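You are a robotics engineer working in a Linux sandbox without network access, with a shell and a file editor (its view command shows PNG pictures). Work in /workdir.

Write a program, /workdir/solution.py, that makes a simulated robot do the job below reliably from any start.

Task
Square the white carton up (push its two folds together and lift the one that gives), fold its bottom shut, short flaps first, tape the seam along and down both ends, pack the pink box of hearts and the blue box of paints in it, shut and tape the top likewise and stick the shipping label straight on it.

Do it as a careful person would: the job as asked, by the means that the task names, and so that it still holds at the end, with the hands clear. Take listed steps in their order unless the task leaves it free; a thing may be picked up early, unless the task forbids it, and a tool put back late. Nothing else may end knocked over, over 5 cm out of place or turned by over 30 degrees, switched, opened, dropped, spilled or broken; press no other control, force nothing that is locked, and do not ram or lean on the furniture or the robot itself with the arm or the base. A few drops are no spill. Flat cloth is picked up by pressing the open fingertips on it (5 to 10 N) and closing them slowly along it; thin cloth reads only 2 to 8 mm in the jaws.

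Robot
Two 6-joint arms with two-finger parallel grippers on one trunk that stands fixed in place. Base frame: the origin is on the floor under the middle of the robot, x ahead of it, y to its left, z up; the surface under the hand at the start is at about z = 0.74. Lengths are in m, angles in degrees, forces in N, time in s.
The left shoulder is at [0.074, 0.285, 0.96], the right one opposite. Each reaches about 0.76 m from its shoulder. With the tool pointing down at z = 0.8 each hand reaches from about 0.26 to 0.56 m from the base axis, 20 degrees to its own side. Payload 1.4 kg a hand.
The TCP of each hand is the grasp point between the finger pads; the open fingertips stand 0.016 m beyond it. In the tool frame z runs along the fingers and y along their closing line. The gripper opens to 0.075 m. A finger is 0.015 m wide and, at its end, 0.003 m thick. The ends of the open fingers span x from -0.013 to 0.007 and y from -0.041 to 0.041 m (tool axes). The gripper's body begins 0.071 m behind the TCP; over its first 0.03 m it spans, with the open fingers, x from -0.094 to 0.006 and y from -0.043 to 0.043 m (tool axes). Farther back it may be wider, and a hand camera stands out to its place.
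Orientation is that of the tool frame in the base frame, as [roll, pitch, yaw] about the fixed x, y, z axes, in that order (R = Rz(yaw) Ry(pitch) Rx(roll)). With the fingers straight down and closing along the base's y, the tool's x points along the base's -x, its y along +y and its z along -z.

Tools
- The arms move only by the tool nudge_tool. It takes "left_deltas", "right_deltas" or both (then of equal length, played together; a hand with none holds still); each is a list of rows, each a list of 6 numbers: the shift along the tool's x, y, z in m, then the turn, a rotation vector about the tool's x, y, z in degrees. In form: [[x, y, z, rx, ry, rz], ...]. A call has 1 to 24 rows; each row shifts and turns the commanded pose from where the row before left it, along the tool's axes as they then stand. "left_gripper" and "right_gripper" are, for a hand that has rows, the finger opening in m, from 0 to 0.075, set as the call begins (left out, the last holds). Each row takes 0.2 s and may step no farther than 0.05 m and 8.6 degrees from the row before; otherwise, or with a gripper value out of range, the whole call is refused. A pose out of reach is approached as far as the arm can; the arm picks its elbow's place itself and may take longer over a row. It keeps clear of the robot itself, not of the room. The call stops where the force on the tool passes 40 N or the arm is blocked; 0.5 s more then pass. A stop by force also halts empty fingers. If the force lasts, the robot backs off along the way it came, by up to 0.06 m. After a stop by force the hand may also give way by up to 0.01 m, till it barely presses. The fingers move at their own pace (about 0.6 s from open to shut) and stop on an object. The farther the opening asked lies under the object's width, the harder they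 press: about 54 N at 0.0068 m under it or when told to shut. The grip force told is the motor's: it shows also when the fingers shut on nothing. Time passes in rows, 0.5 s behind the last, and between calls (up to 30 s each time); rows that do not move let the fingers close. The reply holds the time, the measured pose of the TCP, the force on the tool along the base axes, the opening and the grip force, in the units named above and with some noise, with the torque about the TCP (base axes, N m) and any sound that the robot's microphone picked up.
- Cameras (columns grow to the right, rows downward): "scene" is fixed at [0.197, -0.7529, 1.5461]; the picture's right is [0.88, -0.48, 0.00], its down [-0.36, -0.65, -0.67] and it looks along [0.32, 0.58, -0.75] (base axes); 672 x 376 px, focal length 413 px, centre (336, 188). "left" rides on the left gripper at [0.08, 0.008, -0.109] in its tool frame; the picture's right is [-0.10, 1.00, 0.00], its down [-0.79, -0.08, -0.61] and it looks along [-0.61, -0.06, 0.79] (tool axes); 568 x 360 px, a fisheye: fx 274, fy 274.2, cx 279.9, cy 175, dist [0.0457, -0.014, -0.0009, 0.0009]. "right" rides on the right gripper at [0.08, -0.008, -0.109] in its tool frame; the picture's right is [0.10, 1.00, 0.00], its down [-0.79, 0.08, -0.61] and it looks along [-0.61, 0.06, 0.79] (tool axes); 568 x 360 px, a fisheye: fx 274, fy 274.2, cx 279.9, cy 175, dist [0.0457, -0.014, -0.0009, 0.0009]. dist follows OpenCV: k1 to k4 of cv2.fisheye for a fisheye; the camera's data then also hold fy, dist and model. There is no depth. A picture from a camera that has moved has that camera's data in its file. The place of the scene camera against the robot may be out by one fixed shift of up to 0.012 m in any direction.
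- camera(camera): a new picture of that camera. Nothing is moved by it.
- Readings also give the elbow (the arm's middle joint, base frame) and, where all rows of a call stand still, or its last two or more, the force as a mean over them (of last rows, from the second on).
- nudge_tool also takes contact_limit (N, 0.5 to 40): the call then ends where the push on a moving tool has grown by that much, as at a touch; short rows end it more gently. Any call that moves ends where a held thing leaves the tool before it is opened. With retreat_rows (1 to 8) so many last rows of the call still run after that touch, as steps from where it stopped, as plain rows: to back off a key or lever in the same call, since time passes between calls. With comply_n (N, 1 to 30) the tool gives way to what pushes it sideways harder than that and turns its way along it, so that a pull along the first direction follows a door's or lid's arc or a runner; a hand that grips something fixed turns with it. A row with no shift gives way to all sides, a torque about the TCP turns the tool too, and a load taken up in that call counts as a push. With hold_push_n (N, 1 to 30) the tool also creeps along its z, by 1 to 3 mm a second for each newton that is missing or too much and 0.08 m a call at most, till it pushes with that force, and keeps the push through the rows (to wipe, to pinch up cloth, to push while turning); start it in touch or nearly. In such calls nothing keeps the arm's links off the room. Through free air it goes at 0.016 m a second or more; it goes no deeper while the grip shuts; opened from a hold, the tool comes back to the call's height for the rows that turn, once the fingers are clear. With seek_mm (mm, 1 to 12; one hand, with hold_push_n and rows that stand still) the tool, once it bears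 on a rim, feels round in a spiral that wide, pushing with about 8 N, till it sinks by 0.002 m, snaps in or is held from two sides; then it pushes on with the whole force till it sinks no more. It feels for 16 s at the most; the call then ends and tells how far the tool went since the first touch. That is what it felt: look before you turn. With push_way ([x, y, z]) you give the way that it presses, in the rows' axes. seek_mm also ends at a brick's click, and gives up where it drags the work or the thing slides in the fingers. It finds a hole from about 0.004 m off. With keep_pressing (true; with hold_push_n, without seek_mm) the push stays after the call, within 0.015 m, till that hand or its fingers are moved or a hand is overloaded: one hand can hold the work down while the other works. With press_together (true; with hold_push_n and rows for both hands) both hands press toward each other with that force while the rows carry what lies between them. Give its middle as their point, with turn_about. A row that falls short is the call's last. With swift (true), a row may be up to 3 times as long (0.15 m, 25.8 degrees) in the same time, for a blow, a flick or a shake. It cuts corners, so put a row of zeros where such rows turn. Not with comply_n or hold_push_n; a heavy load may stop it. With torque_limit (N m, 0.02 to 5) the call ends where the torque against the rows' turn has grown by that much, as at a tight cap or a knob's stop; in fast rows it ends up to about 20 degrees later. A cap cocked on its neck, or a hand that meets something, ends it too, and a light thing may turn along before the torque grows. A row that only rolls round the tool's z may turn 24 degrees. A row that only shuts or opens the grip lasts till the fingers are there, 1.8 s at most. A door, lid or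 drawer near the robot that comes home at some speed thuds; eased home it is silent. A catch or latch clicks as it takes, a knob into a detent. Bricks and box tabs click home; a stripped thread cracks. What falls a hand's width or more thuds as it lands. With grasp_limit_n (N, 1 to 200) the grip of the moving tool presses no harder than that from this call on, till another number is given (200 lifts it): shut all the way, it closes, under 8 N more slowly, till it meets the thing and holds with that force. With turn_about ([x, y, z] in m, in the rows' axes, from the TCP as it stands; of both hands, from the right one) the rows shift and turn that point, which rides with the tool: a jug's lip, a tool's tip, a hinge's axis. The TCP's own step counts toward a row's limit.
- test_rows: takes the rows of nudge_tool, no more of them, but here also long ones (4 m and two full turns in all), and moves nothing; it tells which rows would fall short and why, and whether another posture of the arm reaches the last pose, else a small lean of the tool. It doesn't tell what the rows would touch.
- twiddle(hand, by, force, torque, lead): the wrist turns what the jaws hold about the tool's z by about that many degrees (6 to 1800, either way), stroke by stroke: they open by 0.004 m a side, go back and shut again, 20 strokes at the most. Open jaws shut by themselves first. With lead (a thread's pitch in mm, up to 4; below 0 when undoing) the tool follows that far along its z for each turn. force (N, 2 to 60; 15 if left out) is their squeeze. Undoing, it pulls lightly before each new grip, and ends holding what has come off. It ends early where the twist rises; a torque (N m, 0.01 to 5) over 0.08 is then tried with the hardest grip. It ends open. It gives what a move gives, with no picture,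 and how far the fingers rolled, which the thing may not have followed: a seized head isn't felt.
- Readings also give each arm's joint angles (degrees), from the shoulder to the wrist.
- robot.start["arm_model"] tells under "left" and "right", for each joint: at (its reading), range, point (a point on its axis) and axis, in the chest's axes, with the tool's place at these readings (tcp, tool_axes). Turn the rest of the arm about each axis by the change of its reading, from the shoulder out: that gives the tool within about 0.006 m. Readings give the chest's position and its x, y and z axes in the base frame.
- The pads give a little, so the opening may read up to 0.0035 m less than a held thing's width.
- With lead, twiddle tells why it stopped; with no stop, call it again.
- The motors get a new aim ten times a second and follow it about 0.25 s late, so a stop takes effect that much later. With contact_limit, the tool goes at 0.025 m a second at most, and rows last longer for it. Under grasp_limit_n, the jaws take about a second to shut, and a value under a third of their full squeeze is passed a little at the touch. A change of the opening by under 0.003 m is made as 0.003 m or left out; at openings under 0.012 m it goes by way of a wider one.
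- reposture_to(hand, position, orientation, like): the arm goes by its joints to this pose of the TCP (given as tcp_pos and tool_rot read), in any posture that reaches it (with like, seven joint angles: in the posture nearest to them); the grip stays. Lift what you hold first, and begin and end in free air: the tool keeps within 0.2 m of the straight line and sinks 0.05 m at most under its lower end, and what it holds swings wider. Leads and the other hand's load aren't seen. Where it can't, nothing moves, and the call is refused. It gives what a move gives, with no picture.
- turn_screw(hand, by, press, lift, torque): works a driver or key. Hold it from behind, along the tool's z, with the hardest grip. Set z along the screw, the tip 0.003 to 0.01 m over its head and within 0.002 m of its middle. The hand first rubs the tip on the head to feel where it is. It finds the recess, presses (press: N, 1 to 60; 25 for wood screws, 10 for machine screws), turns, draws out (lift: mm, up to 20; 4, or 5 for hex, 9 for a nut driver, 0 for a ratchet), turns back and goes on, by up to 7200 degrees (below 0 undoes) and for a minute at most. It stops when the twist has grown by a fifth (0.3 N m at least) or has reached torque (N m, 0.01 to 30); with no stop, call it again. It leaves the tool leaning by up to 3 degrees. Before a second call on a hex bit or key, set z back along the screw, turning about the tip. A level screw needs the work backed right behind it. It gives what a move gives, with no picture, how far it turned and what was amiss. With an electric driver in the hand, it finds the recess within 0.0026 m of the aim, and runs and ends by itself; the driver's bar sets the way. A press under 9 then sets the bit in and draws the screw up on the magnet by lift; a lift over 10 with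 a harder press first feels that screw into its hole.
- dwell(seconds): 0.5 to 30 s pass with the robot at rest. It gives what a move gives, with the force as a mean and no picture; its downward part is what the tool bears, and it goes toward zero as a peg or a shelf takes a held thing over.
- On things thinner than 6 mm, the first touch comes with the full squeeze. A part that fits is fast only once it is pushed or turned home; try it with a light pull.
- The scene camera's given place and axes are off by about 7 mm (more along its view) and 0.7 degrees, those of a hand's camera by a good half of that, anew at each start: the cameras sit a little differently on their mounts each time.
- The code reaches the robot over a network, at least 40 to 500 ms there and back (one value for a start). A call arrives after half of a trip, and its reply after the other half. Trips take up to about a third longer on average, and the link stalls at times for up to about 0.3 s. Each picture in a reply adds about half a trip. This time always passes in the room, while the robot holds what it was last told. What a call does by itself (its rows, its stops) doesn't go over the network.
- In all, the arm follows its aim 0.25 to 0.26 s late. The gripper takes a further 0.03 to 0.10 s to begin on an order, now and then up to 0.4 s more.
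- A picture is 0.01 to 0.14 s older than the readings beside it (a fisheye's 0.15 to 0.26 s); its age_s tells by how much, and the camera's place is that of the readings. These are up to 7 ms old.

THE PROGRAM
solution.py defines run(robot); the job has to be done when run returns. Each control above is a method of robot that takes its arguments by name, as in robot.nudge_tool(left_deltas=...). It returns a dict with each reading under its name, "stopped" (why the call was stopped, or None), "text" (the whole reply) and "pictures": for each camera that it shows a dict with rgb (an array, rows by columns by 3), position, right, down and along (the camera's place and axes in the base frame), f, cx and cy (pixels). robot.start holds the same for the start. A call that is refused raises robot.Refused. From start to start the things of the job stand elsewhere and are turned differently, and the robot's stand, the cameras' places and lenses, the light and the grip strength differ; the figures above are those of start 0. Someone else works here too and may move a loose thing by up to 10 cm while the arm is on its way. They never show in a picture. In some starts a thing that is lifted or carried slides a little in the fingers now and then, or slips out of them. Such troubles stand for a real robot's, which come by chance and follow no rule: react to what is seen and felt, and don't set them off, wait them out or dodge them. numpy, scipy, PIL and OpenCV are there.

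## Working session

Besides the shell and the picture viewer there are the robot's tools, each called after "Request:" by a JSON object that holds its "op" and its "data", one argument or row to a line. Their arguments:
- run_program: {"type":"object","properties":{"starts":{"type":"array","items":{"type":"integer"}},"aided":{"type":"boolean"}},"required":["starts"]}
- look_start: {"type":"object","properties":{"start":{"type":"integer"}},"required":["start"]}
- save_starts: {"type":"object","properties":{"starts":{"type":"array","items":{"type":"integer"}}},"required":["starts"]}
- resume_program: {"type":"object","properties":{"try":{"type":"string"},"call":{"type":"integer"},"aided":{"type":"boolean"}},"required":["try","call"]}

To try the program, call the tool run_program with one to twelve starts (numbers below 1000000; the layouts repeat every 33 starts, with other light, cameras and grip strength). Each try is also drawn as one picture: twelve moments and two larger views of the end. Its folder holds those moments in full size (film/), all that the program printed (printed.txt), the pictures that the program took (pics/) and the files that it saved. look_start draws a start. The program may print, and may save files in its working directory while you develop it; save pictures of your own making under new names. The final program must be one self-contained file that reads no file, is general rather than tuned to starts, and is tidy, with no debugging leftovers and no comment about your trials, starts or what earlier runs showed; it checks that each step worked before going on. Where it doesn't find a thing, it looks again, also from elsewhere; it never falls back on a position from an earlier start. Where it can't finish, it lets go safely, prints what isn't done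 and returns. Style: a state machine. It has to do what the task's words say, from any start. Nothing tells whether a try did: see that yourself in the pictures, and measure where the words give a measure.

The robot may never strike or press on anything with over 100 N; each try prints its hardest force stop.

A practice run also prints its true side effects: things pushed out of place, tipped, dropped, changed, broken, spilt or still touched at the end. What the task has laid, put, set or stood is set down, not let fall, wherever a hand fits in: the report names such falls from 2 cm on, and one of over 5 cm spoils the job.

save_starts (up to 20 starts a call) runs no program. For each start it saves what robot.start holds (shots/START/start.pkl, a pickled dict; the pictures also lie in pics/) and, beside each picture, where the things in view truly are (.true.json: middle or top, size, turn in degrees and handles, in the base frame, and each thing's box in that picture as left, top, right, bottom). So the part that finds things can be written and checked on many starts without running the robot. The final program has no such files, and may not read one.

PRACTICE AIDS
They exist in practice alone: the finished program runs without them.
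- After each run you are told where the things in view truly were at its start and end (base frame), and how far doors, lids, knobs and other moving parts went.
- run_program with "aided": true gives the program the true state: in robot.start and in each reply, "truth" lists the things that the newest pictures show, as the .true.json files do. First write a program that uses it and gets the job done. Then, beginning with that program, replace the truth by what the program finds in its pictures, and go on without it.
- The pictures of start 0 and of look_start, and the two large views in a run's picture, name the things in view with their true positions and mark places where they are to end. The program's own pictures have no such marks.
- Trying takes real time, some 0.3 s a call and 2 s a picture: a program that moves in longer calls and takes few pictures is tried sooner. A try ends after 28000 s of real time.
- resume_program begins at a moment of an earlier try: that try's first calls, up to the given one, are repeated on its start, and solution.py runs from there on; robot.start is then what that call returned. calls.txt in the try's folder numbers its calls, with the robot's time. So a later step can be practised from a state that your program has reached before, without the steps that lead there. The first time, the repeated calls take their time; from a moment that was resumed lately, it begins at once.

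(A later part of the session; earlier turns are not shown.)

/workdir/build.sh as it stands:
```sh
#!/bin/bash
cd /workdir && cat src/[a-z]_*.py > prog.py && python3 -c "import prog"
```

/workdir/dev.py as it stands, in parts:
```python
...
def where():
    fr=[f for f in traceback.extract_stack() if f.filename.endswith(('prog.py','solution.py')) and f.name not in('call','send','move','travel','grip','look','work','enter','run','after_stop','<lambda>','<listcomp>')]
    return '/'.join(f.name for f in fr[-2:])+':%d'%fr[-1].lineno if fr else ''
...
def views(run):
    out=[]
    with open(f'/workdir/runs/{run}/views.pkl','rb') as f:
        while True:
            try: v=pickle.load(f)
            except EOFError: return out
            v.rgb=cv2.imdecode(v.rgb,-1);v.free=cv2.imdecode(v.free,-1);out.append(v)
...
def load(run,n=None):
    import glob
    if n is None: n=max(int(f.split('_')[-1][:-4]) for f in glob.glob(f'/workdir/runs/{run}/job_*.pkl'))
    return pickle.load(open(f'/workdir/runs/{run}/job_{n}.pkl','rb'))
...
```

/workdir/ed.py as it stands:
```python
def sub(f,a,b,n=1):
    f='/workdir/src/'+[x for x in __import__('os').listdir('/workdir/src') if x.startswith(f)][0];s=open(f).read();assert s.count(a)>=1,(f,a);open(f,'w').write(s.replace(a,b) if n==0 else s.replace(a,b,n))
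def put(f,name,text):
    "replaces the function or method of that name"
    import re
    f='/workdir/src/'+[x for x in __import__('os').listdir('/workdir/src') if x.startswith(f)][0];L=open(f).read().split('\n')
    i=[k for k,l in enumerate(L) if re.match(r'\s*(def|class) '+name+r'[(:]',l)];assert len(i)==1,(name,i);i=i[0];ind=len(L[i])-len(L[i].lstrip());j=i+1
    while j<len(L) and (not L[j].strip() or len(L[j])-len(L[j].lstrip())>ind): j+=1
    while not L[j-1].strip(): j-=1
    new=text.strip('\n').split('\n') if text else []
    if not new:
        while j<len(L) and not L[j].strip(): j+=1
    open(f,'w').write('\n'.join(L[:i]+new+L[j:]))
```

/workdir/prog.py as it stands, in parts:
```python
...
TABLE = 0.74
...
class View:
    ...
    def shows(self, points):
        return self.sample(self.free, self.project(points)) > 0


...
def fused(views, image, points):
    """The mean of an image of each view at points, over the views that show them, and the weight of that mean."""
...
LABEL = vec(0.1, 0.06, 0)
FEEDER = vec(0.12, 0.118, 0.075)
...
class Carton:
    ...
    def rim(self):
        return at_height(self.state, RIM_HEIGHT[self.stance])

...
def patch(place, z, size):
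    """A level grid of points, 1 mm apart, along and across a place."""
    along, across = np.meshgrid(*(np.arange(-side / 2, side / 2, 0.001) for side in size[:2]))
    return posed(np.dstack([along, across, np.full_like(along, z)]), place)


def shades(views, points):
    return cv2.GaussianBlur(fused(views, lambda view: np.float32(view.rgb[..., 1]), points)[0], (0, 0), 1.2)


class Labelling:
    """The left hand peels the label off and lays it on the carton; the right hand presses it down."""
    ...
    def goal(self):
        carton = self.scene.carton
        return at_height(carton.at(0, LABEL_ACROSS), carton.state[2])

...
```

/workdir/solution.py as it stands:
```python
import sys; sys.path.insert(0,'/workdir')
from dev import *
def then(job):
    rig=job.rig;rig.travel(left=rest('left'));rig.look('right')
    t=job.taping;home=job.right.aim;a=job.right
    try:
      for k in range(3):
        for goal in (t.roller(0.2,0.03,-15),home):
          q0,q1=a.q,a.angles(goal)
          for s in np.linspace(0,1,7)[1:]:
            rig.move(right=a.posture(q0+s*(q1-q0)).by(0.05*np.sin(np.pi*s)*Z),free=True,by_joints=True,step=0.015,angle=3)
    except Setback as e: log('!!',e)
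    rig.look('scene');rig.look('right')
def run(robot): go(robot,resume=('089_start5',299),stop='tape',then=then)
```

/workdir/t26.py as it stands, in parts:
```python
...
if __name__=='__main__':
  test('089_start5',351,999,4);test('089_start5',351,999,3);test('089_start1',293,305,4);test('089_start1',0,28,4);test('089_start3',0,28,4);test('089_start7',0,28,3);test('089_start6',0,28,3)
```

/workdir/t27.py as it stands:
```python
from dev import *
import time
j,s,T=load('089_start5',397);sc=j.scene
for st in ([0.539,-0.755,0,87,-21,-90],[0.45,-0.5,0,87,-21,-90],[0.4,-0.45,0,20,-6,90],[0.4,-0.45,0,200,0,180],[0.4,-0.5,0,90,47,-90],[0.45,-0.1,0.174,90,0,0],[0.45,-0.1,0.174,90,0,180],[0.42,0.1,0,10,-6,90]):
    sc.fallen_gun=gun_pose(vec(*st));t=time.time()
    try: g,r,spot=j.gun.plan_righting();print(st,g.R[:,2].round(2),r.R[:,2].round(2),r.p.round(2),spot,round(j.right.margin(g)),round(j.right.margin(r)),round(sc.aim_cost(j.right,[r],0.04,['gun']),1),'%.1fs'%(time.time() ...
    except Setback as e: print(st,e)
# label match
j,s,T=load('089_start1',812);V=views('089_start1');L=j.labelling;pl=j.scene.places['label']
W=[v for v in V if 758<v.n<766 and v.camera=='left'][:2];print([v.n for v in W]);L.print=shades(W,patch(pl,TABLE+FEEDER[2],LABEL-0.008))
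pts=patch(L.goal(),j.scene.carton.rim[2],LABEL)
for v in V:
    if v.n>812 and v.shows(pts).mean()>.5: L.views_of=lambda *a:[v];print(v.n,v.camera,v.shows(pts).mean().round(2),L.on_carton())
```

```bash
cd /workdir && cat src/z_job.py && cat rs && cat dev.py && cat sm
```

```text
# ---------------------------------------------------------------- the job

STEPS = ['carton squared up', 'bottom taped', 'boxes packed', 'top taped', 'label stuck on', 'gun put back']
MOST_TRIES, MOST_VISITS = 5, 24


class Job:
    """The state machine. Each state is a method that does a step, checks it and names the next state."""

    def __init__(self, robot):
        self.rig = Rig(robot)
        self.left, self.right = self.rig.left, self.rig.right
        self.scene = Scene(self.rig)
        self.boxes, self.gun = Boxes(self.scene, 'left'), Gun(self.scene, 'right')
        self.handling, self.folding = Handling(self.scene), Folding(self.scene)
        self.labelling, self.taping = Labelling(self.scene), None
        self.done, self.abandoned = set(), False
        self.strips = Counter()

    def survey(self):
        self.scene.survey()
        return 'clear_work_place'

    def clear_work_place(self):
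        keep_out = Block(vec(self.handling.sheet_goal()[0], -0.05, TABLE), vec(0.3, 0.63, 1))
        in_the_way = [name for name in BOXES
                      if keep_out.distance(posed(outline(BOXES[name][0]), self.scene.places[name])).min() < -0.012]
        if not in_the_way:
            return 'place_sheet'
        self.rig.travel(right=rest('right'))
        self.boxes.shift(max(in_the_way, key=lambda name: self.scene.places[name][1]), keep_out)
        return 'clear_work_place'

    def place_sheet(self):
        if self.handling.sheet_lies_well():
            return 'open_sheet'
        self.handling.slide_sheet(self.handling.sheet_goal())
        return 'place_sheet'

    def open_sheet(self):
        tube = self.handling.lift_fold()
        if tube is None:
            return 'place_sheet'
        self.look_at_tube(tube)
        return 'square_up'

    def look_at_tube(self, expected):
        return self.scene.measure([expected], (0.008, 0.012, 3, 10, 0.1, 0.1, 0.1, 0.1), [self.right])

    def square_up(self):
        corner = self.scene.carton.state[3]
        if corner < 10:
            self.scene.flatten()
            return 'place_sheet'
        if 76 < corner < 104:
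            self.done.add('carton squared up')
            return 'stand_up'
        self.look_at_tube(self.handling.over_bend(self.scene.carton))
        return 'square_up'

    def look_at_carton(self, expected, flap_doubt=4, views=None):
        return self.scene.measure([expected], (0.012, 0.012, 5, 8, *[flap_doubt] * 4), [self.left, self.right], views)

    def look_from_above(self, expected):
        self.folding.hover(expected)
        return self.look_at_carton(expected)

    def stand_up(self):
        goal = self.handling.turning_place()
        if not self.lies_within(goal, 0.045, 12):
            self.look_at_tube(self.handling.shift(self.scene.carton, goal))
            return 'square_up'
        self.look_from_above(self.handling.stand_up(self.scene.carton))
        return 'close_carton'

    def lies_within(self, goal, distance, angle):
        off = self.scene.carton.state[:3] - goal
        return np.abs(off[:2]).max() < distance and abs(off[2]) < angle

    def close_carton(self):
        """Picks the next step at the upper end, by how its flaps stand."""
        carton = self.scene.carton
        goal = self.handling.closing_place(carton.stance)
        if carton.flaps[2:].min() >= 36:
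            self.taping = Taping.planned(self.scene)
            ready = self.lies_within(goal, 0.008, 2.5) or self.taping.leeway() > 1.8 and self.lies_within(goal, 0.03, 8)
            return 'take_gun' if ready else 'place_carton'
        if not self.lies_within(goal, 0.018, 6):
            return 'place_carton'
        if carton.flaps[2:].min() >= 14:
            return 'press_long_flaps'
        return 'fold_long_flaps' if carton.flaps[:2].min() > 40 else 'fold_short_flaps'

    def place_carton(self):
        carton = self.scene.carton
        self.look_from_above(self.handling.shift(carton, self.handling.closing_place(carton.stance)))
        return 'close_carton'

    def fold_short_flaps(self):
        self.folding.short_flaps(self.scene.carton)
        if self.look_at_carton(self.scene.carton.folded(SHORT_IN), 10).flaps[:2].min() < 40:
            raise Setback('a short flap has not stayed folded')
        return 'close_carton'

    def fold_long_flaps(self):
        self.folding.long_flaps(self.scene.carton)
        if self.look_at_carton(self.scene.carton.folded(HALF_IN), 6).flaps[2:].min() < 14:
            raise Setback('a long flap has not stayed folded')
        return 'close_carton'

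    def press_long_flaps(self):
        self.folding.press_long_flaps(self.scene.carton)
        if self.look_at_carton(self.scene.carton.folded(ALL_IN), 6).flaps[2:].min() < 36:
            raise Setback('a long flap has not stayed down')
        return 'close_carton'

    def take_gun(self):
        if not self.gun.lies_handy():
            self.rig.travel(left=rest('left'))
            self.gun.turn_round()
            return 'take_gun'
        self.rig.travel(right=rest('right').by(-0.1 * Y))
        self.taping.hold_flaps()
        self.gun.take(self.taping.slant)
        return 'tape'

    def fetch_gun(self):
        """Lays the gun flat and handy again after a fall."""
        if self.scene.fallen_gun:
            self.gun.set_right()
        else:
            self.gun.turn_round()
        return 'recover'

    def tape(self):
        self.taping.lay()
        self.gun.put_down()
        return 'check_tape'

    def check_tape(self):
        views = self.scene.views_of_ends([])
        carton = self.look_at_carton(self.scene.carton.folded(SHUT), 2, views)
        end = 'bottom' if carton.stance == 'bottom up' else 'top'
        lengths = tape_lengths(carton, views)
        if (lengths < LEAST_TAPE).any():
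            lengths = tape_lengths(carton, self.scene.views_of_ends(views))
        print(f'Tape at the {end}, on the right wall, the seam and the left wall:', lengths.round(3), 'm')
        self.strips[end] += 1
        if (lengths < LEAST_TAPE).any():
            return 'give_up' if self.strips[end] == MOST_TRIES else 'close_carton'
        self.done.add(f'{end} taped')
        return 'turn_over' if end == 'bottom' else 'peel_label'

    def turn_over(self):
        goal = self.handling.turning_place()
        if not self.lies_within(goal, 0.022, 6):
            self.look_at_carton(self.handling.shift(self.scene.carton, goal))
            return 'turn_over'
        self.look_from_above(self.handling.turn_over(self.scene.carton))
        return 'pack'

    def pack(self):
        if len(self.scene.packed) == len(PACKING_ORDER):
            self.done.add('boxes packed')
            self.look_from_above(self.scene.carton)
            return 'close_carton'
        name = PACKING_ORDER[len(self.scene.packed)]
        self.rig.travel(right=rest('right'))
        self.boxes.pack(name)
        if not self.scene.in_carton(name, self.left):
            raise Setback(f'the {name} is not in the carton')
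        return 'pack'

    def peel_label(self):
        self.labelling.peel()
        if self.labelling.on_feeder():
            self.left.load = None
            raise Setback('the label has stayed on its feeder')
        return 'lay_label'

    def lay_label(self):
        self.labelling.lay()
        return 'smooth_label'

    def smooth_label(self):
        self.labelling.smooth()
        return 'check_label'

    def check_label(self):
        found = self.labelling.on_carton()
        if found is None:
            self.labelling.laid = False
            return 'peel_label' if self.labelling.on_feeder() else 'give_up'
        print('The label is turned by {} degrees and lies {:.3f} m from its goal.'.format(*found))
        if abs(found[0]) > STRAIGHT:
            return 'give_up'
        self.done.add('label stuck on')
        return 'put_gun_back'

    def put_gun_back(self):
        if not self.gun.is_home():
            self.gun.put_back()
            return 'put_gun_back'
        self.done.add('gun put back')
        return 'finish'

    def finish(self):
        self.rig.draw_back()
        self.rig.travel(rest('left'), rest('right'), jaws=dict.fromkeys(SIDES, OPEN))
        return None

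    def give_up(self):
        """Leaves the carton as it is and tidies up; if that is what fails, only lets go."""
        tidying, self.abandoned = self.abandoned or 'label stuck on' in self.done, True
        return 'let_go' if tidying or not self.scene.surveyed else 'recover'

    def let_go(self):
        for action in (self.rig.draw_back, self.boxes.put_down, self.gun.put_down, self.finish):
            with suppress(*TROUBLES):
                action()

    def recover(self):
        """Takes the hands clear, sets down what they hold, and looks how things stand now."""
        self.rig.draw_back()
        for carrier in (self.boxes, self.gun):
            carrier.put_down()
        if not self.scene.surveyed:
            return 'survey'
        self.rig.travel(rest('left'), rest('right'))
        self.scene.take_stock()
        return self.next_step()

    def next_step(self):
        carton, done = self.scene.carton, self.done
        if self.scene.fallen_gun or not (self.gun.is_home() or self.gun.lies_handy()):
            return 'fetch_gun'
        if self.abandoned or 'label stuck on' in done:
            return 'put_gun_back'
        if carton is None:
            return 'clear_work_place'
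        if carton.stance == 'lying':
            return 'square_up'
        if carton.stance == 'bottom up' and 'bottom taped' in done:
            return 'turn_over'
        if carton.stance == 'upright' and 'boxes packed' not in done:
            return 'pack'
        if 'top taped' in done:
            return 'lay_label' if self.left.load else 'smooth_label' if self.labelling.laid else 'peel_label'
        return 'check_tape' if carton.flaps[2:].min() > 75 else 'close_carton'

    def enter(self, state):
        return getattr(self, state)()

    def work(self, state='survey'):
        visits, failures = Counter(), Counter()
        while state:
            visits[state] += 1
            if visits[state] > MOST_VISITS or failures[state] >= MOST_TRIES:
                visits, failures, state = Counter(), Counter(), 'give_up'
            try:
                following = self.enter(state)
                failures[state] = 0
            except TROUBLES as trouble:
                print(f'{state}: {trouble}')
                if isinstance(trouble, Slipped) and trouble.name in GRIPS:
                    self.scene.places[trouble.name] = trouble.point * LEVEL
                failures[state] += 1
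                following = 'recover'
            state = following
        missing = [step for step in STEPS if step not in self.done]
        print('Not done: ' + ', '.join(missing) if missing else 'The job is done.')


def run(robot):
    Job(robot).work()
#!/bin/bash
# ./rs run call [extra go() arguments]
cat > solution.py <<F
import sys; sys.path.insert(0,'/workdir')
from ${M:-dev} import *
def run(robot): go(robot,${1:+resume=('$1',$2),}$3)
F
"dev harness: logs, pickles the job at each state, resumes"
import prog,pickle,sys,os,copy,traceback
from prog import *
np.set_printoptions(precision=3,suppress=True,linewidth=200)
S=dict(n=0,truth={},job=None,fresh={},t=0)
def log(*a):
    with open('log.txt','a') as f: print(*a,file=f)
def brief(T):
    o=[]
    for n,t in T.items():
        if 'now' in t and n.startswith('white'):
            w=n.split()
            if len(w)>4 and abs(t['now'])<1.5: continue
            if len(w)==4 and w[2]!='back': continue
            o.append(w[2][0].upper()+(w[3][0] if len(w)>4 else 'W')+'=%.0f'%t['now'])
    s=' '.join(sorted(o,key=lambda a:(a[1],a[0])))
    if 'white carton' in T: t=T['white carton'];s+=" |%d %d %d"%tuple(round(x*1e3) for x in t['centre'])+f" y{t['yaw']:.0f} t{t['tilt']}"
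    if 'label' in S.get('state','') and 'shipping label' in T: t=T['shipping label'];s=s[s.find('|'):]+" L%d %d %d"%tuple(round(x*1e3) for x in t['centre'])+f" y{t['yaw']:.0f} t{t['tilt']} z{t['foot_top_z']}"
    return s
def push(a):
    "force at the aim point, from the joints' deflection"
    rd=inverse(a.side,*a.reading)[0];tau=STIFFNESS*(inverse(a.side,*a.command)[0]-rd-a.friction*a.sense)-a.work_torque(a.q,None)
    Jp=jacobian(a.side,a.q,a.point(a.aim.at))[:3];w=1/np.array([0.4,1.0,1.2,0.15,0.1,0.1])
    return np.linalg.lstsq(Jp.T*w[:,None],tau*w,rcond=None)[0]
def where():
    fr=[f for f in traceback.extract_stack() if f.filename.endswith(('prog.py','solution.py')) and f.name not in('call','send','move','travel','grip','look','work','enter','run','after_stop','<lambda>','<listcomp>')]
    return '/'.join(f.name for f in fr[-2:])+':%d'%fr[-1].lineno if fr else ''
class Robot:
    def __init__(s,r): s.r=r;s.start=r.start;s.Refused=r.Refused;s.see(r.start)
    def see(s,reply):
        if 'truth' in reply:
            S['fresh']={t['name']:t for t in reply['truth']};S['truth'].update(S['fresh'])
    def __getattr__(s,name):
        def f(**k):
            try: reply=getattr(s.r,name)(**k)
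            except s.r.Refused as e: log('REFUSED',e);raise
            S['n']+=1;s.see(reply);S['t']=reply.get('time_s',S['t']);S['hands']=[h for h in SIDES if h+'_deltas' in k]
            if name=='camera': log(f"#{S['n']} pic {k['camera']} {where()}")
            return reply
        return f
_call=Rig.call;_send=Rig.send
def call(rig,control,**k):
    reply=_call(rig,control,**k);S['reply']=reply
    S.setdefault('odd',[]).extend(l[:150] for l in reply['text'].split('\n') if not l.startswith(('left_','right_','time_s','chest','left joints','right joints','stops so')))
    return reply
def send(rig,poses,jaws,**k):
    r=_send(rig,poses,jaws,**k);o=[]
    for h in poses:
        a=rig.arms[h];A=a.aim;c=poses[h][-1];d=norm(c[0]-a.reading[0])
        lag=f" L{d*1e3:.0f}/{np.abs(inverse(a.side,*c)[0]-inverse(a.side,*a.reading)[0]).max():.0f}" if d>0.04 else ''
        o.append(f"{h[0]} e{((a.point(A.at)-A.p)*1000).round().astype(int).tolist()} {norm(turn_between(A.R,a.R)):.0f}d F{push(a).round().astype(int).tolist()} R{norm(np.array(S['reply'][h+'_contact_force'])):.0f} g{a.gap*1e3:.0f}{lag}".replace(', ',' '))
    for h in poses:
        a=rig.arms[h];k={'gun':'red tape gun','pink box':'pink box of hearts','blue box':'blue box of paints'}.get(a.load and a.load.name)
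        if k in S['fresh']:
            t=S['fresh'][k];f=lambda p:((np.array(p)-a.p)@a.R*1e3).round().astype(int).tolist()
            o.append(('H%s'%f(t['centre'])+('%s'%f(t['handles'][0]) if t.get('handles') else '')).replace(', ',' '))
    odd=S.pop('odd',[])
    A=list(rig.arms.values());cm=[arm_spheres(a.side,inverse(a.side,*(poses[a.name][-1] if a.name in poses else a.command))[0],hand_spheres(a.gap)) for a in A];ms=[arm_spheres(a.side,inverse(a.side,*a.reading)[0],hand_spheres(a.gap)) for a in A]
    G=[sphere_gap(a,b)*1e3 for a,b in((ms[0],ms[1]),(ms[0],cm[1]),(cm[0],ms[1]),(cm[0],cm[1]))]
    if min(G)<35: o.append('G%.0f/%.0f/%.0f/%.0f'%tuple(G))
    log(f"#{S['n']} {S['t']:.0f}s {where()}",' '.join(o),brief(S['fresh']),*(['>>',odd] if odd else []))
    for k,cams in S.get('snap',{}).items():
        if k in where() and 'look' not in where() and not any(f.name=='travel' for f in traceback.extract_stack()):
            for cam in cams: rig.look(cam)
    return r
Rig.call=call;Rig.send=send
_look=Rig.look
def look(rig,camera):
    v=_look(rig,camera);v.n=S['n'];v.truth=dict(S['fresh'])
    c=copy.copy(v);c.rgb=cv2.imencode('.png',v.rgb)[1];c.free=cv2.imencode('.png',v.free)[1]
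    with open('views.pkl','ab') as f: pickle.dump(c,f)
    return v
Rig.look=look
def views(run):
    out=[]
    with open(f'/workdir/runs/{run}/views.pkl','rb') as f:
        while True:
            try: v=pickle.load(f)
            except EOFError: return out
            v.rgb=cv2.imdecode(v.rgb,-1);v.free=cv2.imdecode(v.free,-1);out.append(v)
def save(job,state):
    r=job.rig.robot;job.rig.robot=None
    pickle.dump((job,state,S['truth']),open(f"job_{S['n']}.pkl",'wb'));job.rig.robot=r
def load(run,n=None):
    import glob
    if n is None: n=max(int(f.split('_')[-1][:-4]) for f in glob.glob(f'/workdir/runs/{run}/job_*.pkl'))
    return pickle.load(open(f'/workdir/runs/{run}/job_{n}.pkl','rb'))
class Halt(BaseException): pass
def halt(): raise Halt
def go(robot,resume=None,stop=None,state=None,then=None,cls=None,most=9,snap={}):
    S['snap']=snap
    cls=cls or Job;r=Robot(robot)
    if resume:
        job,st,T=load(*resume);job.__class__=cls;job.rig.robot=r;S['n']=resume[1];S['truth']={**T,**S['truth']};state=state or st
    else: job=cls(r)
    pass
    S['job']=job;_enter=cls.enter
    def enter(self,st):
        S['state']=st;save(self,st);msg=f"== #{S['n']} {S['t']:.0f}s {st}";log(msg)
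        if st==stop: raise Halt
        try: return _enter(self,st)
        except TROUBLES as e: log('!! SETBACK',type(e).__name__,e,[(f.name,f.lineno) for f in traceback.extract_tb(e.__traceback__)[2:]]);S['bad']=S.get('bad',0)+1;(S['bad']>most) and (save(self,None),halt());raise
    cls.enter=enter
    try: job.work(state or 'survey');save(job,None)
    except Halt: pass
    except Exception: log(traceback.format_exc());print(traceback.format_exc()[-120:]);save(job,None);return
    if then: then(job);save(job,None)
_fit=prog.fit
def fit(shape,guess,spread,views,colour,*a,**k):
    f=_fit(shape,guess,spread,views,colour,*a,**k)
    if S['job']: log(f"   fit {colour} {''.join(v.camera[0] for v in views)[:6]} s{f.support:.2f}",(f.state*np.r_[1e3,1e3,np.ones(len(f.state)-2)]).round(0).astype(int).tolist(),'+-',(f.doubt*np.r_[1e3,1e3,np.ones(len(f.state)-2)]).round(1).tolist()[:4])
    return f
prog.fit=fit

_planned=Taping.planned.__func__
def planned(cls,scene):
    t=_planned(cls,scene);log(f"   leeway {t.leeway():.2f} slant {t.slant:.0f} pitch {t.pitch:.0f} hold",(t.hold.p-scene.carton.rim).round(3),t.hold.R[:,2].round(2));return t
Taping.planned=classmethod(planned)
#!/bin/bash
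# summary of runs with this number
for d in runs/$1_*; do echo "## $d"; grep -E "^==|SETBACK|Traceback|Error" $d/log.txt | sed 's/^== #\([0-9]*\) [0-9]*s /\1:/' | awk '/SETBACK|Error/{printf "\n%s\n", substr($0,1,260); next} !/close_carton|clear_work/{printf "%s ", $0} END{print ""}'; done
```

```bash
cd /workdir && ./build.sh; ./rs "" "" "most=3"; cat > t28.py <<'E'
from dev import *
j,s,T=load('089_start1',812);V=views('089_start1');L=j.labelling;pl=j.scene.places['label']
print([(v.n,v.camera) for v in V if v.n>750])
W=[v for v in V if 758<v.n<766 and v.camera=='left'][:2];pr=shades(W,patch(pl,TABLE+FEEDER[2],LABEL+0.05))
ims=[pr]
for v in V:
    if v.n>812:
        pts=patch(L.goal(),j.scene.carton.rim[2],LABEL+0.05)
        print(v.n,v.camera,v.shows(pts).mean());ims.append(shades([v],pts))
print(pl,L.goal(),LABEL)
im=np.vstack(ims);im=cv2.resize(np.clip(im,0,255).astype(np.uint8),None,fx=3,fy=3);cv2.imwrite('v/a.png',im)
E
python3 t28.py
```

```text
[(752, 'left'), (754, 'right'), (757, 'right'), (758, 'scene'), (762, 'left'), (764, 'left'), (767, 'scene'), (768, 'left'), (769, 'right'), (815, 'scene'), (816, 'right'), (829, 'scene'), (830, 'right')]
815 scene 0.0
816 right 0.0
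829 scene 0.1975316074653823
830 right 0.8102347983142685
[ 0.62   0.112 -5.833] [  0.416  -0.111 -87.381] [0.1  0.06 0.  ]
```

View /workdir/v/a.png

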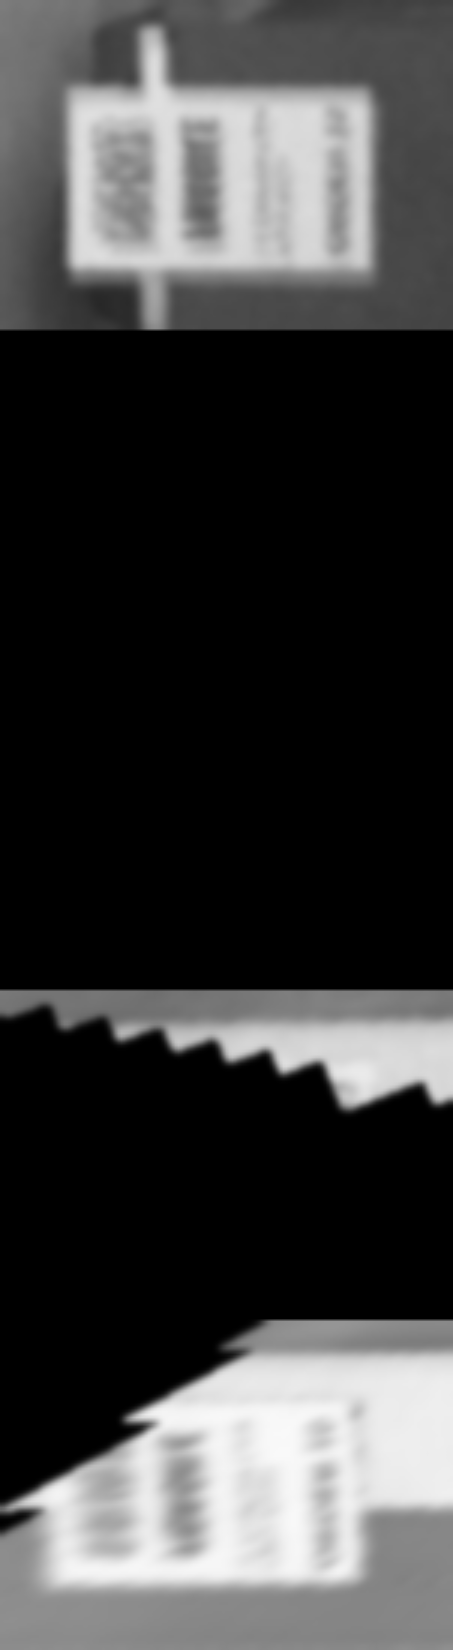

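```bash
cd /workdir && python3 - <<'E'
from ed import *
put('k','shades','''def shades(views, points):
    """The brightness at the points; those that no picture shows count as blank paper."""
    shade, weight = fused(views, lambda view: np.float32(view.rgb[..., 1]), points)
    return cv2.GaussianBlur(np.float32(np.where(weight > 0, shade, np.percentile(shade, 85))), (0, 0), 1.2)
''')
E
./build.sh; python3 t27.py | tail -3; grep -n "def fused" -A14 src/*.py; grep -n "def look_again" -A40 src/g_scene.py
```

```text
[0.42, 0.1, 0, 10, -6, 90] [ 0.27  0.05 -0.96] [-0.44 -0.8  -0.42] [ 0.28 -0.53  0.78] [  0.3   -0.55 320.  ] 25 26 0.0 0.9s
[762, 764]
830 right 0.93 (-3, np.float64(0.008321658488546619))
src/d_fitting.py:28:def fused(views, image, points):
src/d_fitting.py-29-    """The mean of an image of each view at points, over the views that show them, and the weight of that mean."""
src/d_fitting.py-30-    total, weight = np.zeros((2, *points.shape[:-1]), np.float32)
src/d_fitting.py-31-    for view in views:
src/d_fitting.py-32-        pixels = view.project(points)
src/d_fitting.py-33-        shown = view.sample(view.free, pixels) * np.float32(unit(view.position - points)[..., 2] ** 2)
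src/d_fitting.py-34-        total += shown * view.sample(image(view), pixels)
src/d_fitting.py-35-        weight += shown
src/d_fitting.py-36-    return total / np.maximum(weight, 1e-3), weight
src/d_fitting.py-37-
src/d_fitting.py-38-
src/d_fitting.py-39-def search(views, layers, reach, allowed, bearings=range(0, 180, 5)):
src/d_fitting.py-40-    """The place (x, y, bearing) on the table where all layers of a pattern show best.
src/d_fitting.py-41-
src/d_fitting.py-42-    A layer is a colour, a height, and a function that tells where (along, across) the colour is to be (above 0)
123:    def look_again(self, arm, point, views, way=None):
124-        self.rig.travel(**{arm.name: self.rig.vantage(arm, point, views, way)}, jaws={arm.name: OPEN})
125-        return views + [self.rig.look(arm.name)]
126-
127-    def find(self, name, free=(), views=None, doubt=0.0015):
128-        """Finds a loose thing, first near where it was. Free hands go to look from elsewhere if need be."""
129-        last, free = self.places.get(name), list(free)
130-        views = views or self.pictures(at_height(last, TABLE))
131-
132-        def allowed(points, reach):
133-            inside = anywhere(points) if last is None else near(last, reach)(points)
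134-            return inside & ~near(self.places['gun'], 0.14)(points) if name in BOXES else inside
135-
136-        for attempt in range(5):
137-            found = FINDERS[name](views, partial(allowed, reach=0.13 + 0.1 * attempt))
138-            if found.support > WELL_SEEN and found.doubt[:2].max() < doubt:
139-                self.note(name, found.state)
140-                return found.state
141-            if not free:
142-                break
143-            centre = found.state if last is None or attempt % 2 else last
144-            views = self.look_again(free[attempt % len(free)], at_height(centre, TABLE), views)
145-        if name in GRIPS:
146-            self.forget(name)
147-        raise Setback(f'the {name} was not found')
148-
149-    def still_at(self, name, place, tolerance, free):
150-        """Whether a thing lies where it was, seen without taking a hand away."""
151-        aims = [arm.aim for arm in free]
152-        shift = self.find(name, free, doubt=max(tolerance / 5, 0.0015)) - place
153-        stayed = all(arm.aim is aim for arm, aim in zip(free, aims))
154-        return stayed and norm(shift[:2]) < tolerance and abs(wrap(shift[2], 180)) < 500 * tolerance
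155-
156-    def measure(self, cartons, spread, free, views=None):
157-        """Fits the carton to new pictures, starting from the ways it may be, then from guesses round those."""
158-        middle, spread = cartons[0].rim - 0.04 * Z, vec(*spread)
159-        views, guesses = views or self.pictures(middle), cartons
160-
161-        def fitted(carton, shift=0.0):
162-            found = fit(carton.shape, carton.state + shift, spread, views, 'card')
163-            return found.support, found.doubt[:2].max(), replace(carton, state=found.state)
```

Request:
{"op": "run_program", "data": {
  "starts": [33,36,38,39,40,41,42,43,44,45,46,47],
  "aided": true
}}

```text
start 33: the program ran to its end; ended at 623 s after 340 calls; force stops 0; side effects: ro gun is still touched; picture: runs/092_start33/film.png
truly, at the start (base frame, m): white carton middle [0.342, -0.257, 0.742], turned -59.0 degrees; pink box of hearts middle [0.338, 0.001, 0.76], turned -50.0 degrees; white carton inside top [0.303, -0.28, 0.813], turned -59.0 degrees; blue box of paints middle [0.336, 0.183, 0.757], turned -81.0 degrees; shipping label middle [0.553, 0.025, 0.815], turned -111.0 degrees; white carton left bottom flap middle [0.255, -0.274, 0.748], turned to 0.0 degrees (shut 90.0, open 0.0); white carton front bottom flap middle [0.268, -0.302, 0.742], turned to 0.0 degrees (shut 90.0, open 0.0); white carton left wall middle [0.326, -0.231, 0.748], turned to 2.0 degrees (shut 90.0, open 0.0); white carton left top flap middle [0.397, -0.189, 0.748], turned to 0.0 degrees (shut 90.0, open 0.0); white carton back bottom flap middle [0.34, -0.421, 0.751], turned to 0.0 degrees (shut 90.0, open 0.0); white carton front top flap middle [0.416, -0.212, 0.742], turned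 to 0.0 degrees (shut 90.0, open 0.0); white carton back wall middle [0.414, -0.377, 0.751], turned to 178.0 degrees (shut 90.0, open 0.0); white carton back top flap middle [0.488, -0.332, 0.751], turned to 0.0 degrees (shut 90.0, open 0.0); label feeder middle [0.583, 0.013, 0.777], turned -111.0 degrees; red tape gun middle [0.398, -0.605, 0.769], turned 9.0 degrees
truly, at the end (base frame, m): white carton middle [0.33, -0.115, 0.861], turned -96.0 degrees; pink box of hearts middle [0.394, 0.331, 0.76], turned 178.0 degrees; white carton inside top [0.401, -0.123, 0.906], turned -96.0 degrees; blue box of paints middle [0.274, 0.323, 0.757], turned -126.0 degrees; shipping label middle [0.553, 0.025, 0.815], turned -111.0 degrees; red tape gun middle [0.414, 0.131, 1.086], turned -102.0 degrees; white carton front bottom flap middle [0.365, -0.119, 0.912], turned to 90.3 degrees (shut 90.0, open 0.0); white carton left bottom flap middle [0.409, -0.057, 0.908], turned to 89.9 degrees (shut 90.0, open 0.0); white carton back bottom flap middle [0.437, -0.127, 0.912], turned to 90.1 degrees (shut 90.0, open 0.0); white carton left wall middle [0.413, -0.022, 0.861], turned to 89.8 degrees (shut 90.0, open 0.0); white carton right bottom flap middle [0.394, -0.189, 0.908], turned to 89.9 degrees (shut 90.0, open 0.0); white carton back wall middle [0.473, -0.131, 0.861], turned to 90.2 degrees (shut 90.0, open 0.0); white carton right wall middle [0.39, -0.224, 0.861], turned to 89.8 degrees (shut 90.0, open 0.0); white carton left top flap middle [0.413, -0.022, 0.779], turned to 1.1 degrees (shut 90.0, open 0.0); white carton front top flap middle [0.33, -0.115, 0.775], turned to -0.6 degrees (shut 90.0, open 0.0); label feeder middle [0.583, 0.013, 0.777], turned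 -111.0 degrees
truly, parts that move: white carton left bottom flap turns from 90 (shut) to 0 (open) degrees: 0 at the start, 0 to 126 on the way, 89.9 at the end; white carton front bottom flap turns from 90 (shut) to 0 (open) degrees: 0 at the start, -0.3 to 90.3 on the way, 90.3 at the end; white carton left wall turns from 90 (shut) to 0 (open) degrees: 2 at the start, 2 to 135.1 on the way, 89.8 at the end; white carton left top flap turns from 90 (shut) to 0 (open) degrees: 0 at the start, 0 to 2.4 on the way, 1.1 at the end; white carton back bottom flap turns from 90 (shut) to 0 (open) degrees: 0 at the start, -0.5 to 90.3 on the way, 90.1 at the end; white carton front top flap turns from 90 (shut) to 0 (open) degrees: 0 at the start, -2.1 to 3.5 on the way, -0.6 at the end; white carton back wall turns from 90 (shut) to 0 (open) degrees: 178 at the start, 45 to 178 on the way, 90.2 at the end; white carton back top flap turns from 90 (shut) to 0 (open) degrees: 0 at the start, -0.6 to 4.4 on the way, 0.5 at the end
tape: a hand fell short of its way
recover: the right hand has no free way
recover: the right hand has no free way

start 36: the program ran to its end; ended at 876 s after 444 calls; force stops 0; side effects: ro carton back bottom is still touched; ro carton front bottom is still touched; picture: runs/092_start36/film.png
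truly, at the start (base frame, m): white carton middle [0.429, -0.07, 0.742], turned -90.0 degrees; pink box of hearts middle [0.467, 0.134, 0.76], turned 26.0 degrees; white carton inside top [0.384, -0.07, 0.813], turned -90.0 degrees; blue box of paints middle [0.413, 0.307, 0.757], turned 157.0 degrees; shipping label middle [0.587, 0.17, 0.815], turned -90.0 degrees; white carton front bottom flap middle [0.343, -0.07, 0.742], turned to 0.0 degrees (shut 90.0, open 0.0); white carton left bottom flap middle [0.347, -0.04, 0.748], turned to 0.0 degrees (shut 90.0, open 0.0); white carton back bottom flap middle [0.343, -0.21, 0.751], turned to 0.0 degrees (shut 90.0, open 0.0); label feeder middle [0.62, 0.17, 0.777], turned -90.0 degrees; white carton left wall middle [0.429, -0.04, 0.748], turned to 2.0 degrees (shut 90.0, open 0.0); white carton back wall middle [0.429, -0.21, 0.751], turned to 178.0 degrees (shut 90.0, open 0.0); white carton left top flap middle [0.511, -0.04, 0.748], turned to 0.0 degrees (shut 90.0, open 0.0); white carton front top flap middle [0.515, -0.07, 0.742], turned to 0.0 degrees (shut 90.0, open 0.0); white carton back top flap middle [0.515, -0.21, 0.751], turned to 0.0 degrees (shut 90.0, open 0.0)
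truly, at the end (base frame, m): white carton middle [0.377, -0.056, 0.861], turned -88.0 degrees; pink box of hearts middle [0.404, 0.357, 0.76], turned 36.0 degrees; white carton inside top [0.449, -0.054, 0.906], turned -88.0 degrees; blue box of paints middle [0.301, 0.345, 0.757], turned 19.0 degrees; shipping label middle [0.587, 0.17, 0.815], turned -90.0 degrees; white carton left bottom flap middle [0.447, 0.012, 0.908], turned to 90.0 degrees (shut 90.0, open 0.0); white carton front bottom flap middle [0.413, -0.055, 0.912], turned to 90.3 degrees (shut 90.0, open 0.0); white carton back bottom flap middle [0.485, -0.053, 0.912], turned to 90.3 degrees (shut 90.0, open 0.0); white carton left wall middle [0.446, 0.048, 0.861], turned to 89.9 degrees (shut 90.0, open 0.0); white carton right bottom flap middle [0.451, -0.12, 0.908], turned to 90.0 degrees (shut 90.0, open 0.0); white carton back wall middle [0.521, -0.051, 0.861], turned to 90.1 degrees (shut 90.0, open 0.0); white carton right wall middle [0.453, -0.156, 0.861], turned to 89.9 degrees (shut 90.0, open 0.0); white carton left top flap middle [0.446, 0.048, 0.779], turned to 0.7 degrees (shut 90.0, open 0.0); red tape gun middle [0.326, -0.503, 0.769], turned 65.0 degrees; white carton front top flap middle [0.378, -0.056, 0.775], turned to 0.5 degrees (shut 90.0, open 0.0); white carton back top flap middle [0.52, -0.051, 0.775], turned to 1.3 degrees (shut 90.0, open 0.0)
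truly, parts that move: white carton front bottom flap turns from 90 (shut) to 0 (open) degrees: 0 at the start, -2.1 to 90.3 on the way, 90.3 at the end; white carton left bottom flap turns from 90 (shut) to 0 (open) degrees: 0 at the start, 0 to 112.1 on the way, 90 at the end; white carton back bottom flap turns from 90 (shut) to 0 (open) degrees: 0 at the start, -1.7 to 90.3 on the way, 90.3 at the end; white carton left wall turns from 90 (shut) to 0 (open) degrees: 2 at the start, 2 to 135 on the way, 89.9 at the end; white carton back wall turns from 90 (shut) to 0 (open) degrees: 178 at the start, 45 to 178 on the way, 90.1 at the end; white carton left top flap turns from 90 (shut) to 0 (open) degrees: 0 at the start, 0 to 1 on the way, 0.7 at the end; white carton front top flap turns from 90 (shut) to 0 (open) degrees: 0 at the start, -0.7 to 3.4 on the way, 0.5 at the end; white carton back top flap turns from 90 (shut) to 0 (open) degrees: 0 at the start, -0.1 to 2.4 on the way, 1.3 at the end
take_gun: the gun does not keep still
take_gun: the gun does not keep still
take_gun: the gun does not keep still

start 38: the program ran to its end; ended at 291 s after 157 calls; force stops 0; side effects: none; picture: runs/092_start38/film.png
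truly, at the start (base frame, m): white carton middle [0.321, -0.073, 0.742], turned -63.0 degrees; pink box of hearts middle [0.363, 0.114, 0.76], turned 124.0 degrees; white carton inside top [0.281, -0.093, 0.813], turned -63.0 degrees; blue box of paints middle [0.402, 0.269, 0.757], turned -107.0 degrees; shipping label middle [0.514, 0.172, 0.815], turned -85.0 degrees; white carton left wall middle [0.307, -0.046, 0.748], turned to 2.0 degrees (shut 90.0, open 0.0); white carton left bottom flap middle [0.234, -0.084, 0.748], turned to 0.0 degrees (shut 90.0, open 0.0); white carton front bottom flap middle [0.244, -0.112, 0.742], turned to 0.0 degrees (shut 90.0, open 0.0); white carton back wall middle [0.385, -0.197, 0.751], turned to 178.0 degrees (shut 90.0, open 0.0); white carton left top flap middle [0.38, -0.008, 0.748], turned to 0.0 degrees (shut 90.0, open 0.0); white carton front top flap middle [0.397, -0.033, 0.742], turned to 0.0 degrees (shut 90.0, open 0.0); white carton back bottom flap middle [0.309, -0.236, 0.751], turned to 0.0 degrees (shut 90.0, open 0.0); white carton back top flap middle [0.462, -0.157, 0.751], turned to 0.0 degrees (shut 90.0, open 0.0); label feeder middle [0.547, 0.175, 0.777], turned -85.0 degrees; red tape gun middle [0.426, -0.415, 0.769], turned 19.0 degrees; carton leaflet middle [0.728, -0.168, 0.873], turned -89.0 degrees
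truly, at the end (base frame, m): pink box of hearts middle [0.363, 0.114, 0.76], turned 124.0 degrees; white carton inside top [0.281, -0.093, 0.813], turned -63.0 degrees; blue box of paints middle [0.402, 0.269, 0.757], turned -107.0 degrees; shipping label middle [0.514, 0.172, 0.815], turned -85.0 degrees; white carton left bottom flap middle [0.234, -0.084, 0.748], turned to 0.0 degrees (shut 90.0, open 0.0); white carton front bottom flap middle [0.244, -0.112, 0.742], turned to 0.0 degrees (shut 90.0, open 0.0); white carton left wall middle [0.307, -0.046, 0.748], turned to 2.0 degrees (shut 90.0, open 0.0); white carton back bottom flap middle [0.309, -0.236, 0.751], turned to 0.0 degrees (shut 90.0, open 0.0); white carton back wall middle [0.385, -0.197, 0.751], turned to 178.0 degrees (shut 90.0, open 0.0); white carton left top flap middle [0.38, -0.008, 0.748], turned to 0.0 degrees (shut 90.0, open 0.0); white carton front top flap middle [0.397, -0.033, 0.742], turned to 0.0 degrees (shut 90.0, open 0.0); red tape gun middle [0.426, -0.415, 0.769], turned 19.0 degrees; white carton back top flap middle [0.462, -0.157, 0.751], turned to 0.0 degrees (shut 90.0, open 0.0)
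truly, parts that move: white carton left wall turns from 90 (shut) to 0 (open) degrees: 2 at the start, 2 to 2 on the way, 2 at the end; white carton left bottom flap turns from 90 (shut) to 0 (open) degrees: 0 at the start, 0 to 0 on the way, 0 at the end; white carton front bottom flap turns from 90 (shut) to 0 (open) degrees: 0 at the start, 0 to 0 on the way, 0 at the end; white carton back wall turns from 90 (shut) to 0 (open) degrees: 178 at the start, 178 to 178 on the way, 178 at the end; white carton left top flap turns from 90 (shut) to 0 (open) degrees: 0 at the start, 0 to 0 on the way, 0 at the end; white carton front top flap turns from 90 (shut) to 0 (open) degrees: 0 at the start, 0 to 0 on the way, 0 at the end; white carton back bottom flap turns from 90 (shut) to 0 (open) degrees: 0 at the start, 0 to 0 on the way, 0 at the end; white carton back top flap turns from 90 (shut) to 0 (open) degrees: 0 at the start, 0 to 0 on the way, 0 at the end
survey: the sheet was not found
survey: the sheet was not found
survey: the sheet was not found

start 39: the program ran to its end; ended at 474 s after 205 calls; force stops 0; side effects: ro carton front bottom is still touched; picture: runs/092_start39/film.png
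truly, at the start (base frame, m): white carton middle [0.382, -0.179, 0.742], turned -94.0 degrees; pink box of hearts middle [0.354, 0.009, 0.76], turned -123.0 degrees; white carton inside top [0.337, -0.176, 0.813], turned -94.0 degrees; blue box of paints middle [0.414, 0.197, 0.757], turned 116.0 degrees; shipping label middle [0.553, 0.015, 0.815], turned -106.0 degrees; white carton front bottom flap middle [0.295, -0.173, 0.742], turned to 0.0 degrees (shut 90.0, open 0.0); white carton back bottom flap middle [0.286, -0.313, 0.751], turned to 0.0 degrees (shut 90.0, open 0.0); white carton left bottom flap middle [0.301, -0.143, 0.748], turned to 0.0 degrees (shut 90.0, open 0.0); white carton back wall middle [0.372, -0.319, 0.751], turned to 178.0 degrees (shut 90.0, open 0.0); white carton left wall middle [0.384, -0.149, 0.748], turned to 2.0 degrees (shut 90.0, open 0.0); white carton front top flap middle [0.468, -0.185, 0.742], turned to 0.0 degrees (shut 90.0, open 0.0); white carton left top flap middle [0.466, -0.155, 0.748], turned to 0.0 degrees (shut 90.0, open 0.0); white carton back top flap middle [0.458, -0.325, 0.751], turned to 0.0 degrees (shut 90.0, open 0.0); label feeder middle [0.585, 0.006, 0.777], turned -106.0 degrees; red tape gun middle [0.483, -0.551, 0.769], turned -5.0 degrees
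truly, at the end (base frame, m): white carton middle [0.256, -0.03, 0.801], turned -89.0 degrees; pink box of hearts middle [0.448, 0.323, 0.76], turned 180.0 degrees; blue box of paints middle [0.328, 0.322, 0.757], turned 53.0 degrees; shipping label middle [0.553, 0.015, 0.815], turned -106.0 degrees; white carton left wall middle [0.291, 0.053, 0.861], turned to 73.9 degrees (shut 90.0, open 0.0); white carton left bottom flap middle [0.219, 0.053, 0.902], turned to 0.0 degrees (shut 90.0, open 0.0); white carton right wall middle [0.292, -0.15, 0.86], turned to 73.9 degrees (shut 90.0, open 0.0); white carton left top flap middle [0.362, 0.054, 0.82], turned to -0.0 degrees (shut 90.0, open 0.0); white carton right top flap middle [0.363, -0.149, 0.819], turned to 0.5 degrees (shut 90.0, open 0.0); white carton back wall middle [0.326, -0.067, 0.92], turned to 106.1 degrees (shut 90.0, open 0.0); white carton right bottom flap middle [0.221, -0.151, 0.901], turned to -0.0 degrees (shut 90.0, open 0.0); white carton back top flap middle [0.401, -0.067, 0.877], turned to 0.0 degrees (shut 90.0, open 0.0); white carton back bottom flap middle [0.251, -0.068, 0.964], turned to 0.0 degrees (shut 90.0, open 0.0); white carton front bottom flap middle [0.182, -0.03, 0.845], turned to 1.5 degrees (shut 90.0, open 0.0); white carton front top flap middle [0.332, -0.029, 0.758], turned to 1.6 degrees (shut 90.0, open 0.0); label feeder middle [0.585, 0.006, 0.777], turned -106.0 degrees
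truly, parts that move: white carton front bottom flap turns from 90 (shut) to 0 (open) degrees: 0 at the start, 0 to 1.9 on the way, 1.5 at the end; white carton back bottom flap turns from 90 (shut) to 0 (open) degrees: 0 at the start, 0 to 0 on the way, 0 at the end; white carton left bottom flap turns from 90 (shut) to 0 (open) degrees: 0 at the start, 0 to 0 on the way, 0 at the end; white carton back wall turns from 90 (shut) to 0 (open) degrees: 178 at the start, 45 to 178 on the way, 106.1 at the end; white carton left wall turns from 90 (shut) to 0 (open) degrees: 2 at the start, 2 to 135 on the way, 73.9 at the end; white carton front top flap turns from 90 (shut) to 0 (open) degrees: 0 at the start, 0 to 10.3 on the way, 1.6 at the end; white carton left top flap turns from 90 (shut) to 0 (open) degrees: 0 at the start, 0 to 0 on the way, -0 at the end; white carton back top flap turns from 90 (shut) to 0 (open) degrees: 0 at the start, 0 to 0 on the way, 0 at the end
place_sheet: a hand fell short of its way
stand_up: the carton is not as expected
recover: the carton is not as expected

start 40: the program ran to its end; ended at 875 s after 454 calls; force stops 0; side effects: ro carton back bottom is still touched; ro carton front bottom is still touched; picture: runs/092_start40/film.png
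truly, at the start (base frame, m): white carton middle [0.374, -0.249, 0.742], turned -64.0 degrees; pink box of hearts middle [0.434, -0.015, 0.76], turned 98.0 degrees; white carton inside top [0.334, -0.269, 0.813], turned -64.0 degrees; blue box of paints middle [0.421, 0.135, 0.757], turned 21.0 degrees; shipping label middle [0.606, 0.067, 0.815], turned -114.0 degrees; white carton left bottom flap middle [0.287, -0.259, 0.748], turned to 0.0 degrees (shut 90.0, open 0.0); white carton left wall middle [0.361, -0.222, 0.748], turned to 2.0 degrees (shut 90.0, open 0.0); white carton front bottom flap middle [0.297, -0.288, 0.742], turned to 0.0 degrees (shut 90.0, open 0.0); white carton left top flap middle [0.434, -0.186, 0.748], turned to 0.0 degrees (shut 90.0, open 0.0); white carton front top flap middle [0.451, -0.211, 0.742], turned to 0.0 degrees (shut 90.0, open 0.0); white carton back bottom flap middle [0.359, -0.413, 0.751], turned to 0.0 degrees (shut 90.0, open 0.0); white carton back wall middle [0.436, -0.375, 0.751], turned to 178.0 degrees (shut 90.0, open 0.0); white carton back top flap middle [0.514, -0.336, 0.751], turned to 0.0 degrees (shut 90.0, open 0.0)
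truly, at the end (base frame, m): white carton middle [0.374, -0.07, 0.861], turned -89.0 degrees; pink box of hearts middle [0.465, 0.3, 0.76], turned 85.0 degrees; white carton inside top [0.446, -0.068, 0.906], turned -89.0 degrees; blue box of paints middle [0.326, 0.293, 0.757], turned 90.0 degrees; shipping label middle [0.606, 0.067, 0.815], turned -114.0 degrees; white carton left bottom flap middle [0.444, -0.002, 0.908], turned to 90.0 degrees (shut 90.0, open 0.0); white carton front bottom flap middle [0.409, -0.069, 0.912], turned to 89.9 degrees (shut 90.0, open 0.0); white carton back bottom flap middle [0.482, -0.067, 0.912], turned to 90.3 degrees (shut 90.0, open 0.0); white carton left wall middle [0.443, 0.034, 0.861], turned to 89.8 degrees (shut 90.0, open 0.0); white carton right bottom flap middle [0.447, -0.134, 0.908], turned to 90.0 degrees (shut 90.0, open 0.0); white carton back wall middle [0.517, -0.066, 0.861], turned to 90.2 degrees (shut 90.0, open 0.0); red tape gun middle [0.325, -0.48, 0.769], turned 64.0 degrees; white carton right wall middle [0.448, -0.17, 0.861], turned to 89.8 degrees (shut 90.0, open 0.0); white carton left top flap middle [0.443, 0.034, 0.779], turned to 0.0 degrees (shut 90.0, open 0.0); white carton front top flap middle [0.373, -0.07, 0.775], turned to -0.6 degrees (shut 90.0, open 0.0); white carton right top flap middle [0.448, -0.17, 0.779], turned to -0.0 degrees (shut 90.0, open 0.0)
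truly, parts that move: white carton left bottom flap turns from 90 (shut) to 0 (open) degrees: 0 at the start, 0 to 111.8 on the way, 90 at the end; white carton left wall turns from 90 (shut) to 0 (open) degrees: 2 at the start, 2 to 135 on the way, 89.8 at the end; white carton front bottom flap turns from 90 (shut) to 0 (open) degrees: 0 at the start, -2.3 to 90.3 on the way, 89.9 at the end; white carton left top flap turns from 90 (shut) to 0 (open) degrees: 0 at the start, 0 to 0 on the way, 0 at the end; white carton front top flap turns from 90 (shut) to 0 (open) degrees: 0 at the start, -0.8 to 1.9 on the way, -0.6 at the end; white carton back bottom flap turns from 90 (shut) to 0 (open) degrees: 0 at the start, -1.5 to 90.3 on the way, 90.3 at the end; white carton back wall turns from 90 (shut) to 0 (open) degrees: 178 at the start, 45 to 178 on the way, 90.2 at the end; white carton back top flap turns from 90 (shut) to 0 (open) degrees: 0 at the start, 0 to 3.3 on the way, 2.3 at the end
take_gun: the gun does not keep still
take_gun: the gun does not keep still
take_gun: the gun does not keep still

start 41: the program ran to its end; ended at 860 s after 439 calls; force stops 0; side effects: ro carton back bottom is still touched; ro carton front bottom is still touched; picture: runs/092_start41/film.png
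truly, at the start (base frame, m): white carton middle [0.48, -0.112, 0.742], turned -86.0 degrees; pink box of hearts middle [0.478, 0.11, 0.76], turned -106.0 degrees; white carton inside top [0.436, -0.115, 0.813], turned -86.0 degrees; blue box of paints middle [0.486, 0.293, 0.757], turned -135.0 degrees; shipping label middle [0.637, 0.17, 0.815], turned -90.0 degrees; white carton left bottom flap middle [0.396, -0.088, 0.748], turned to 0.0 degrees (shut 90.0, open 0.0); white carton front bottom flap middle [0.394, -0.118, 0.742], turned to 0.0 degrees (shut 90.0, open 0.0); white carton left wall middle [0.478, -0.081, 0.748], turned to 2.0 degrees (shut 90.0, open 0.0); white carton back bottom flap middle [0.404, -0.257, 0.751], turned to 0.0 degrees (shut 90.0, open 0.0); white carton right bottom flap middle [0.41, -0.287, 0.744], turned to -0.0 degrees (shut 90.0, open 0.0); white carton left top flap middle [0.56, -0.075, 0.748], turned to 0.0 degrees (shut 90.0, open 0.0); white carton back wall middle [0.49, -0.251, 0.751], turned to 178.0 degrees (shut 90.0, open 0.0); white carton front top flap middle [0.566, -0.105, 0.742], turned to 0.0 degrees (shut 90.0, open 0.0); white carton right wall middle [0.493, -0.281, 0.744], turned to 2.0 degrees (shut 90.0, open 0.0); label feeder middle [0.67, 0.17, 0.777], turned -90.0 degrees; white carton back top flap middle [0.577, -0.245, 0.751], turned to 0.0 degrees (shut 90.0, open 0.0)
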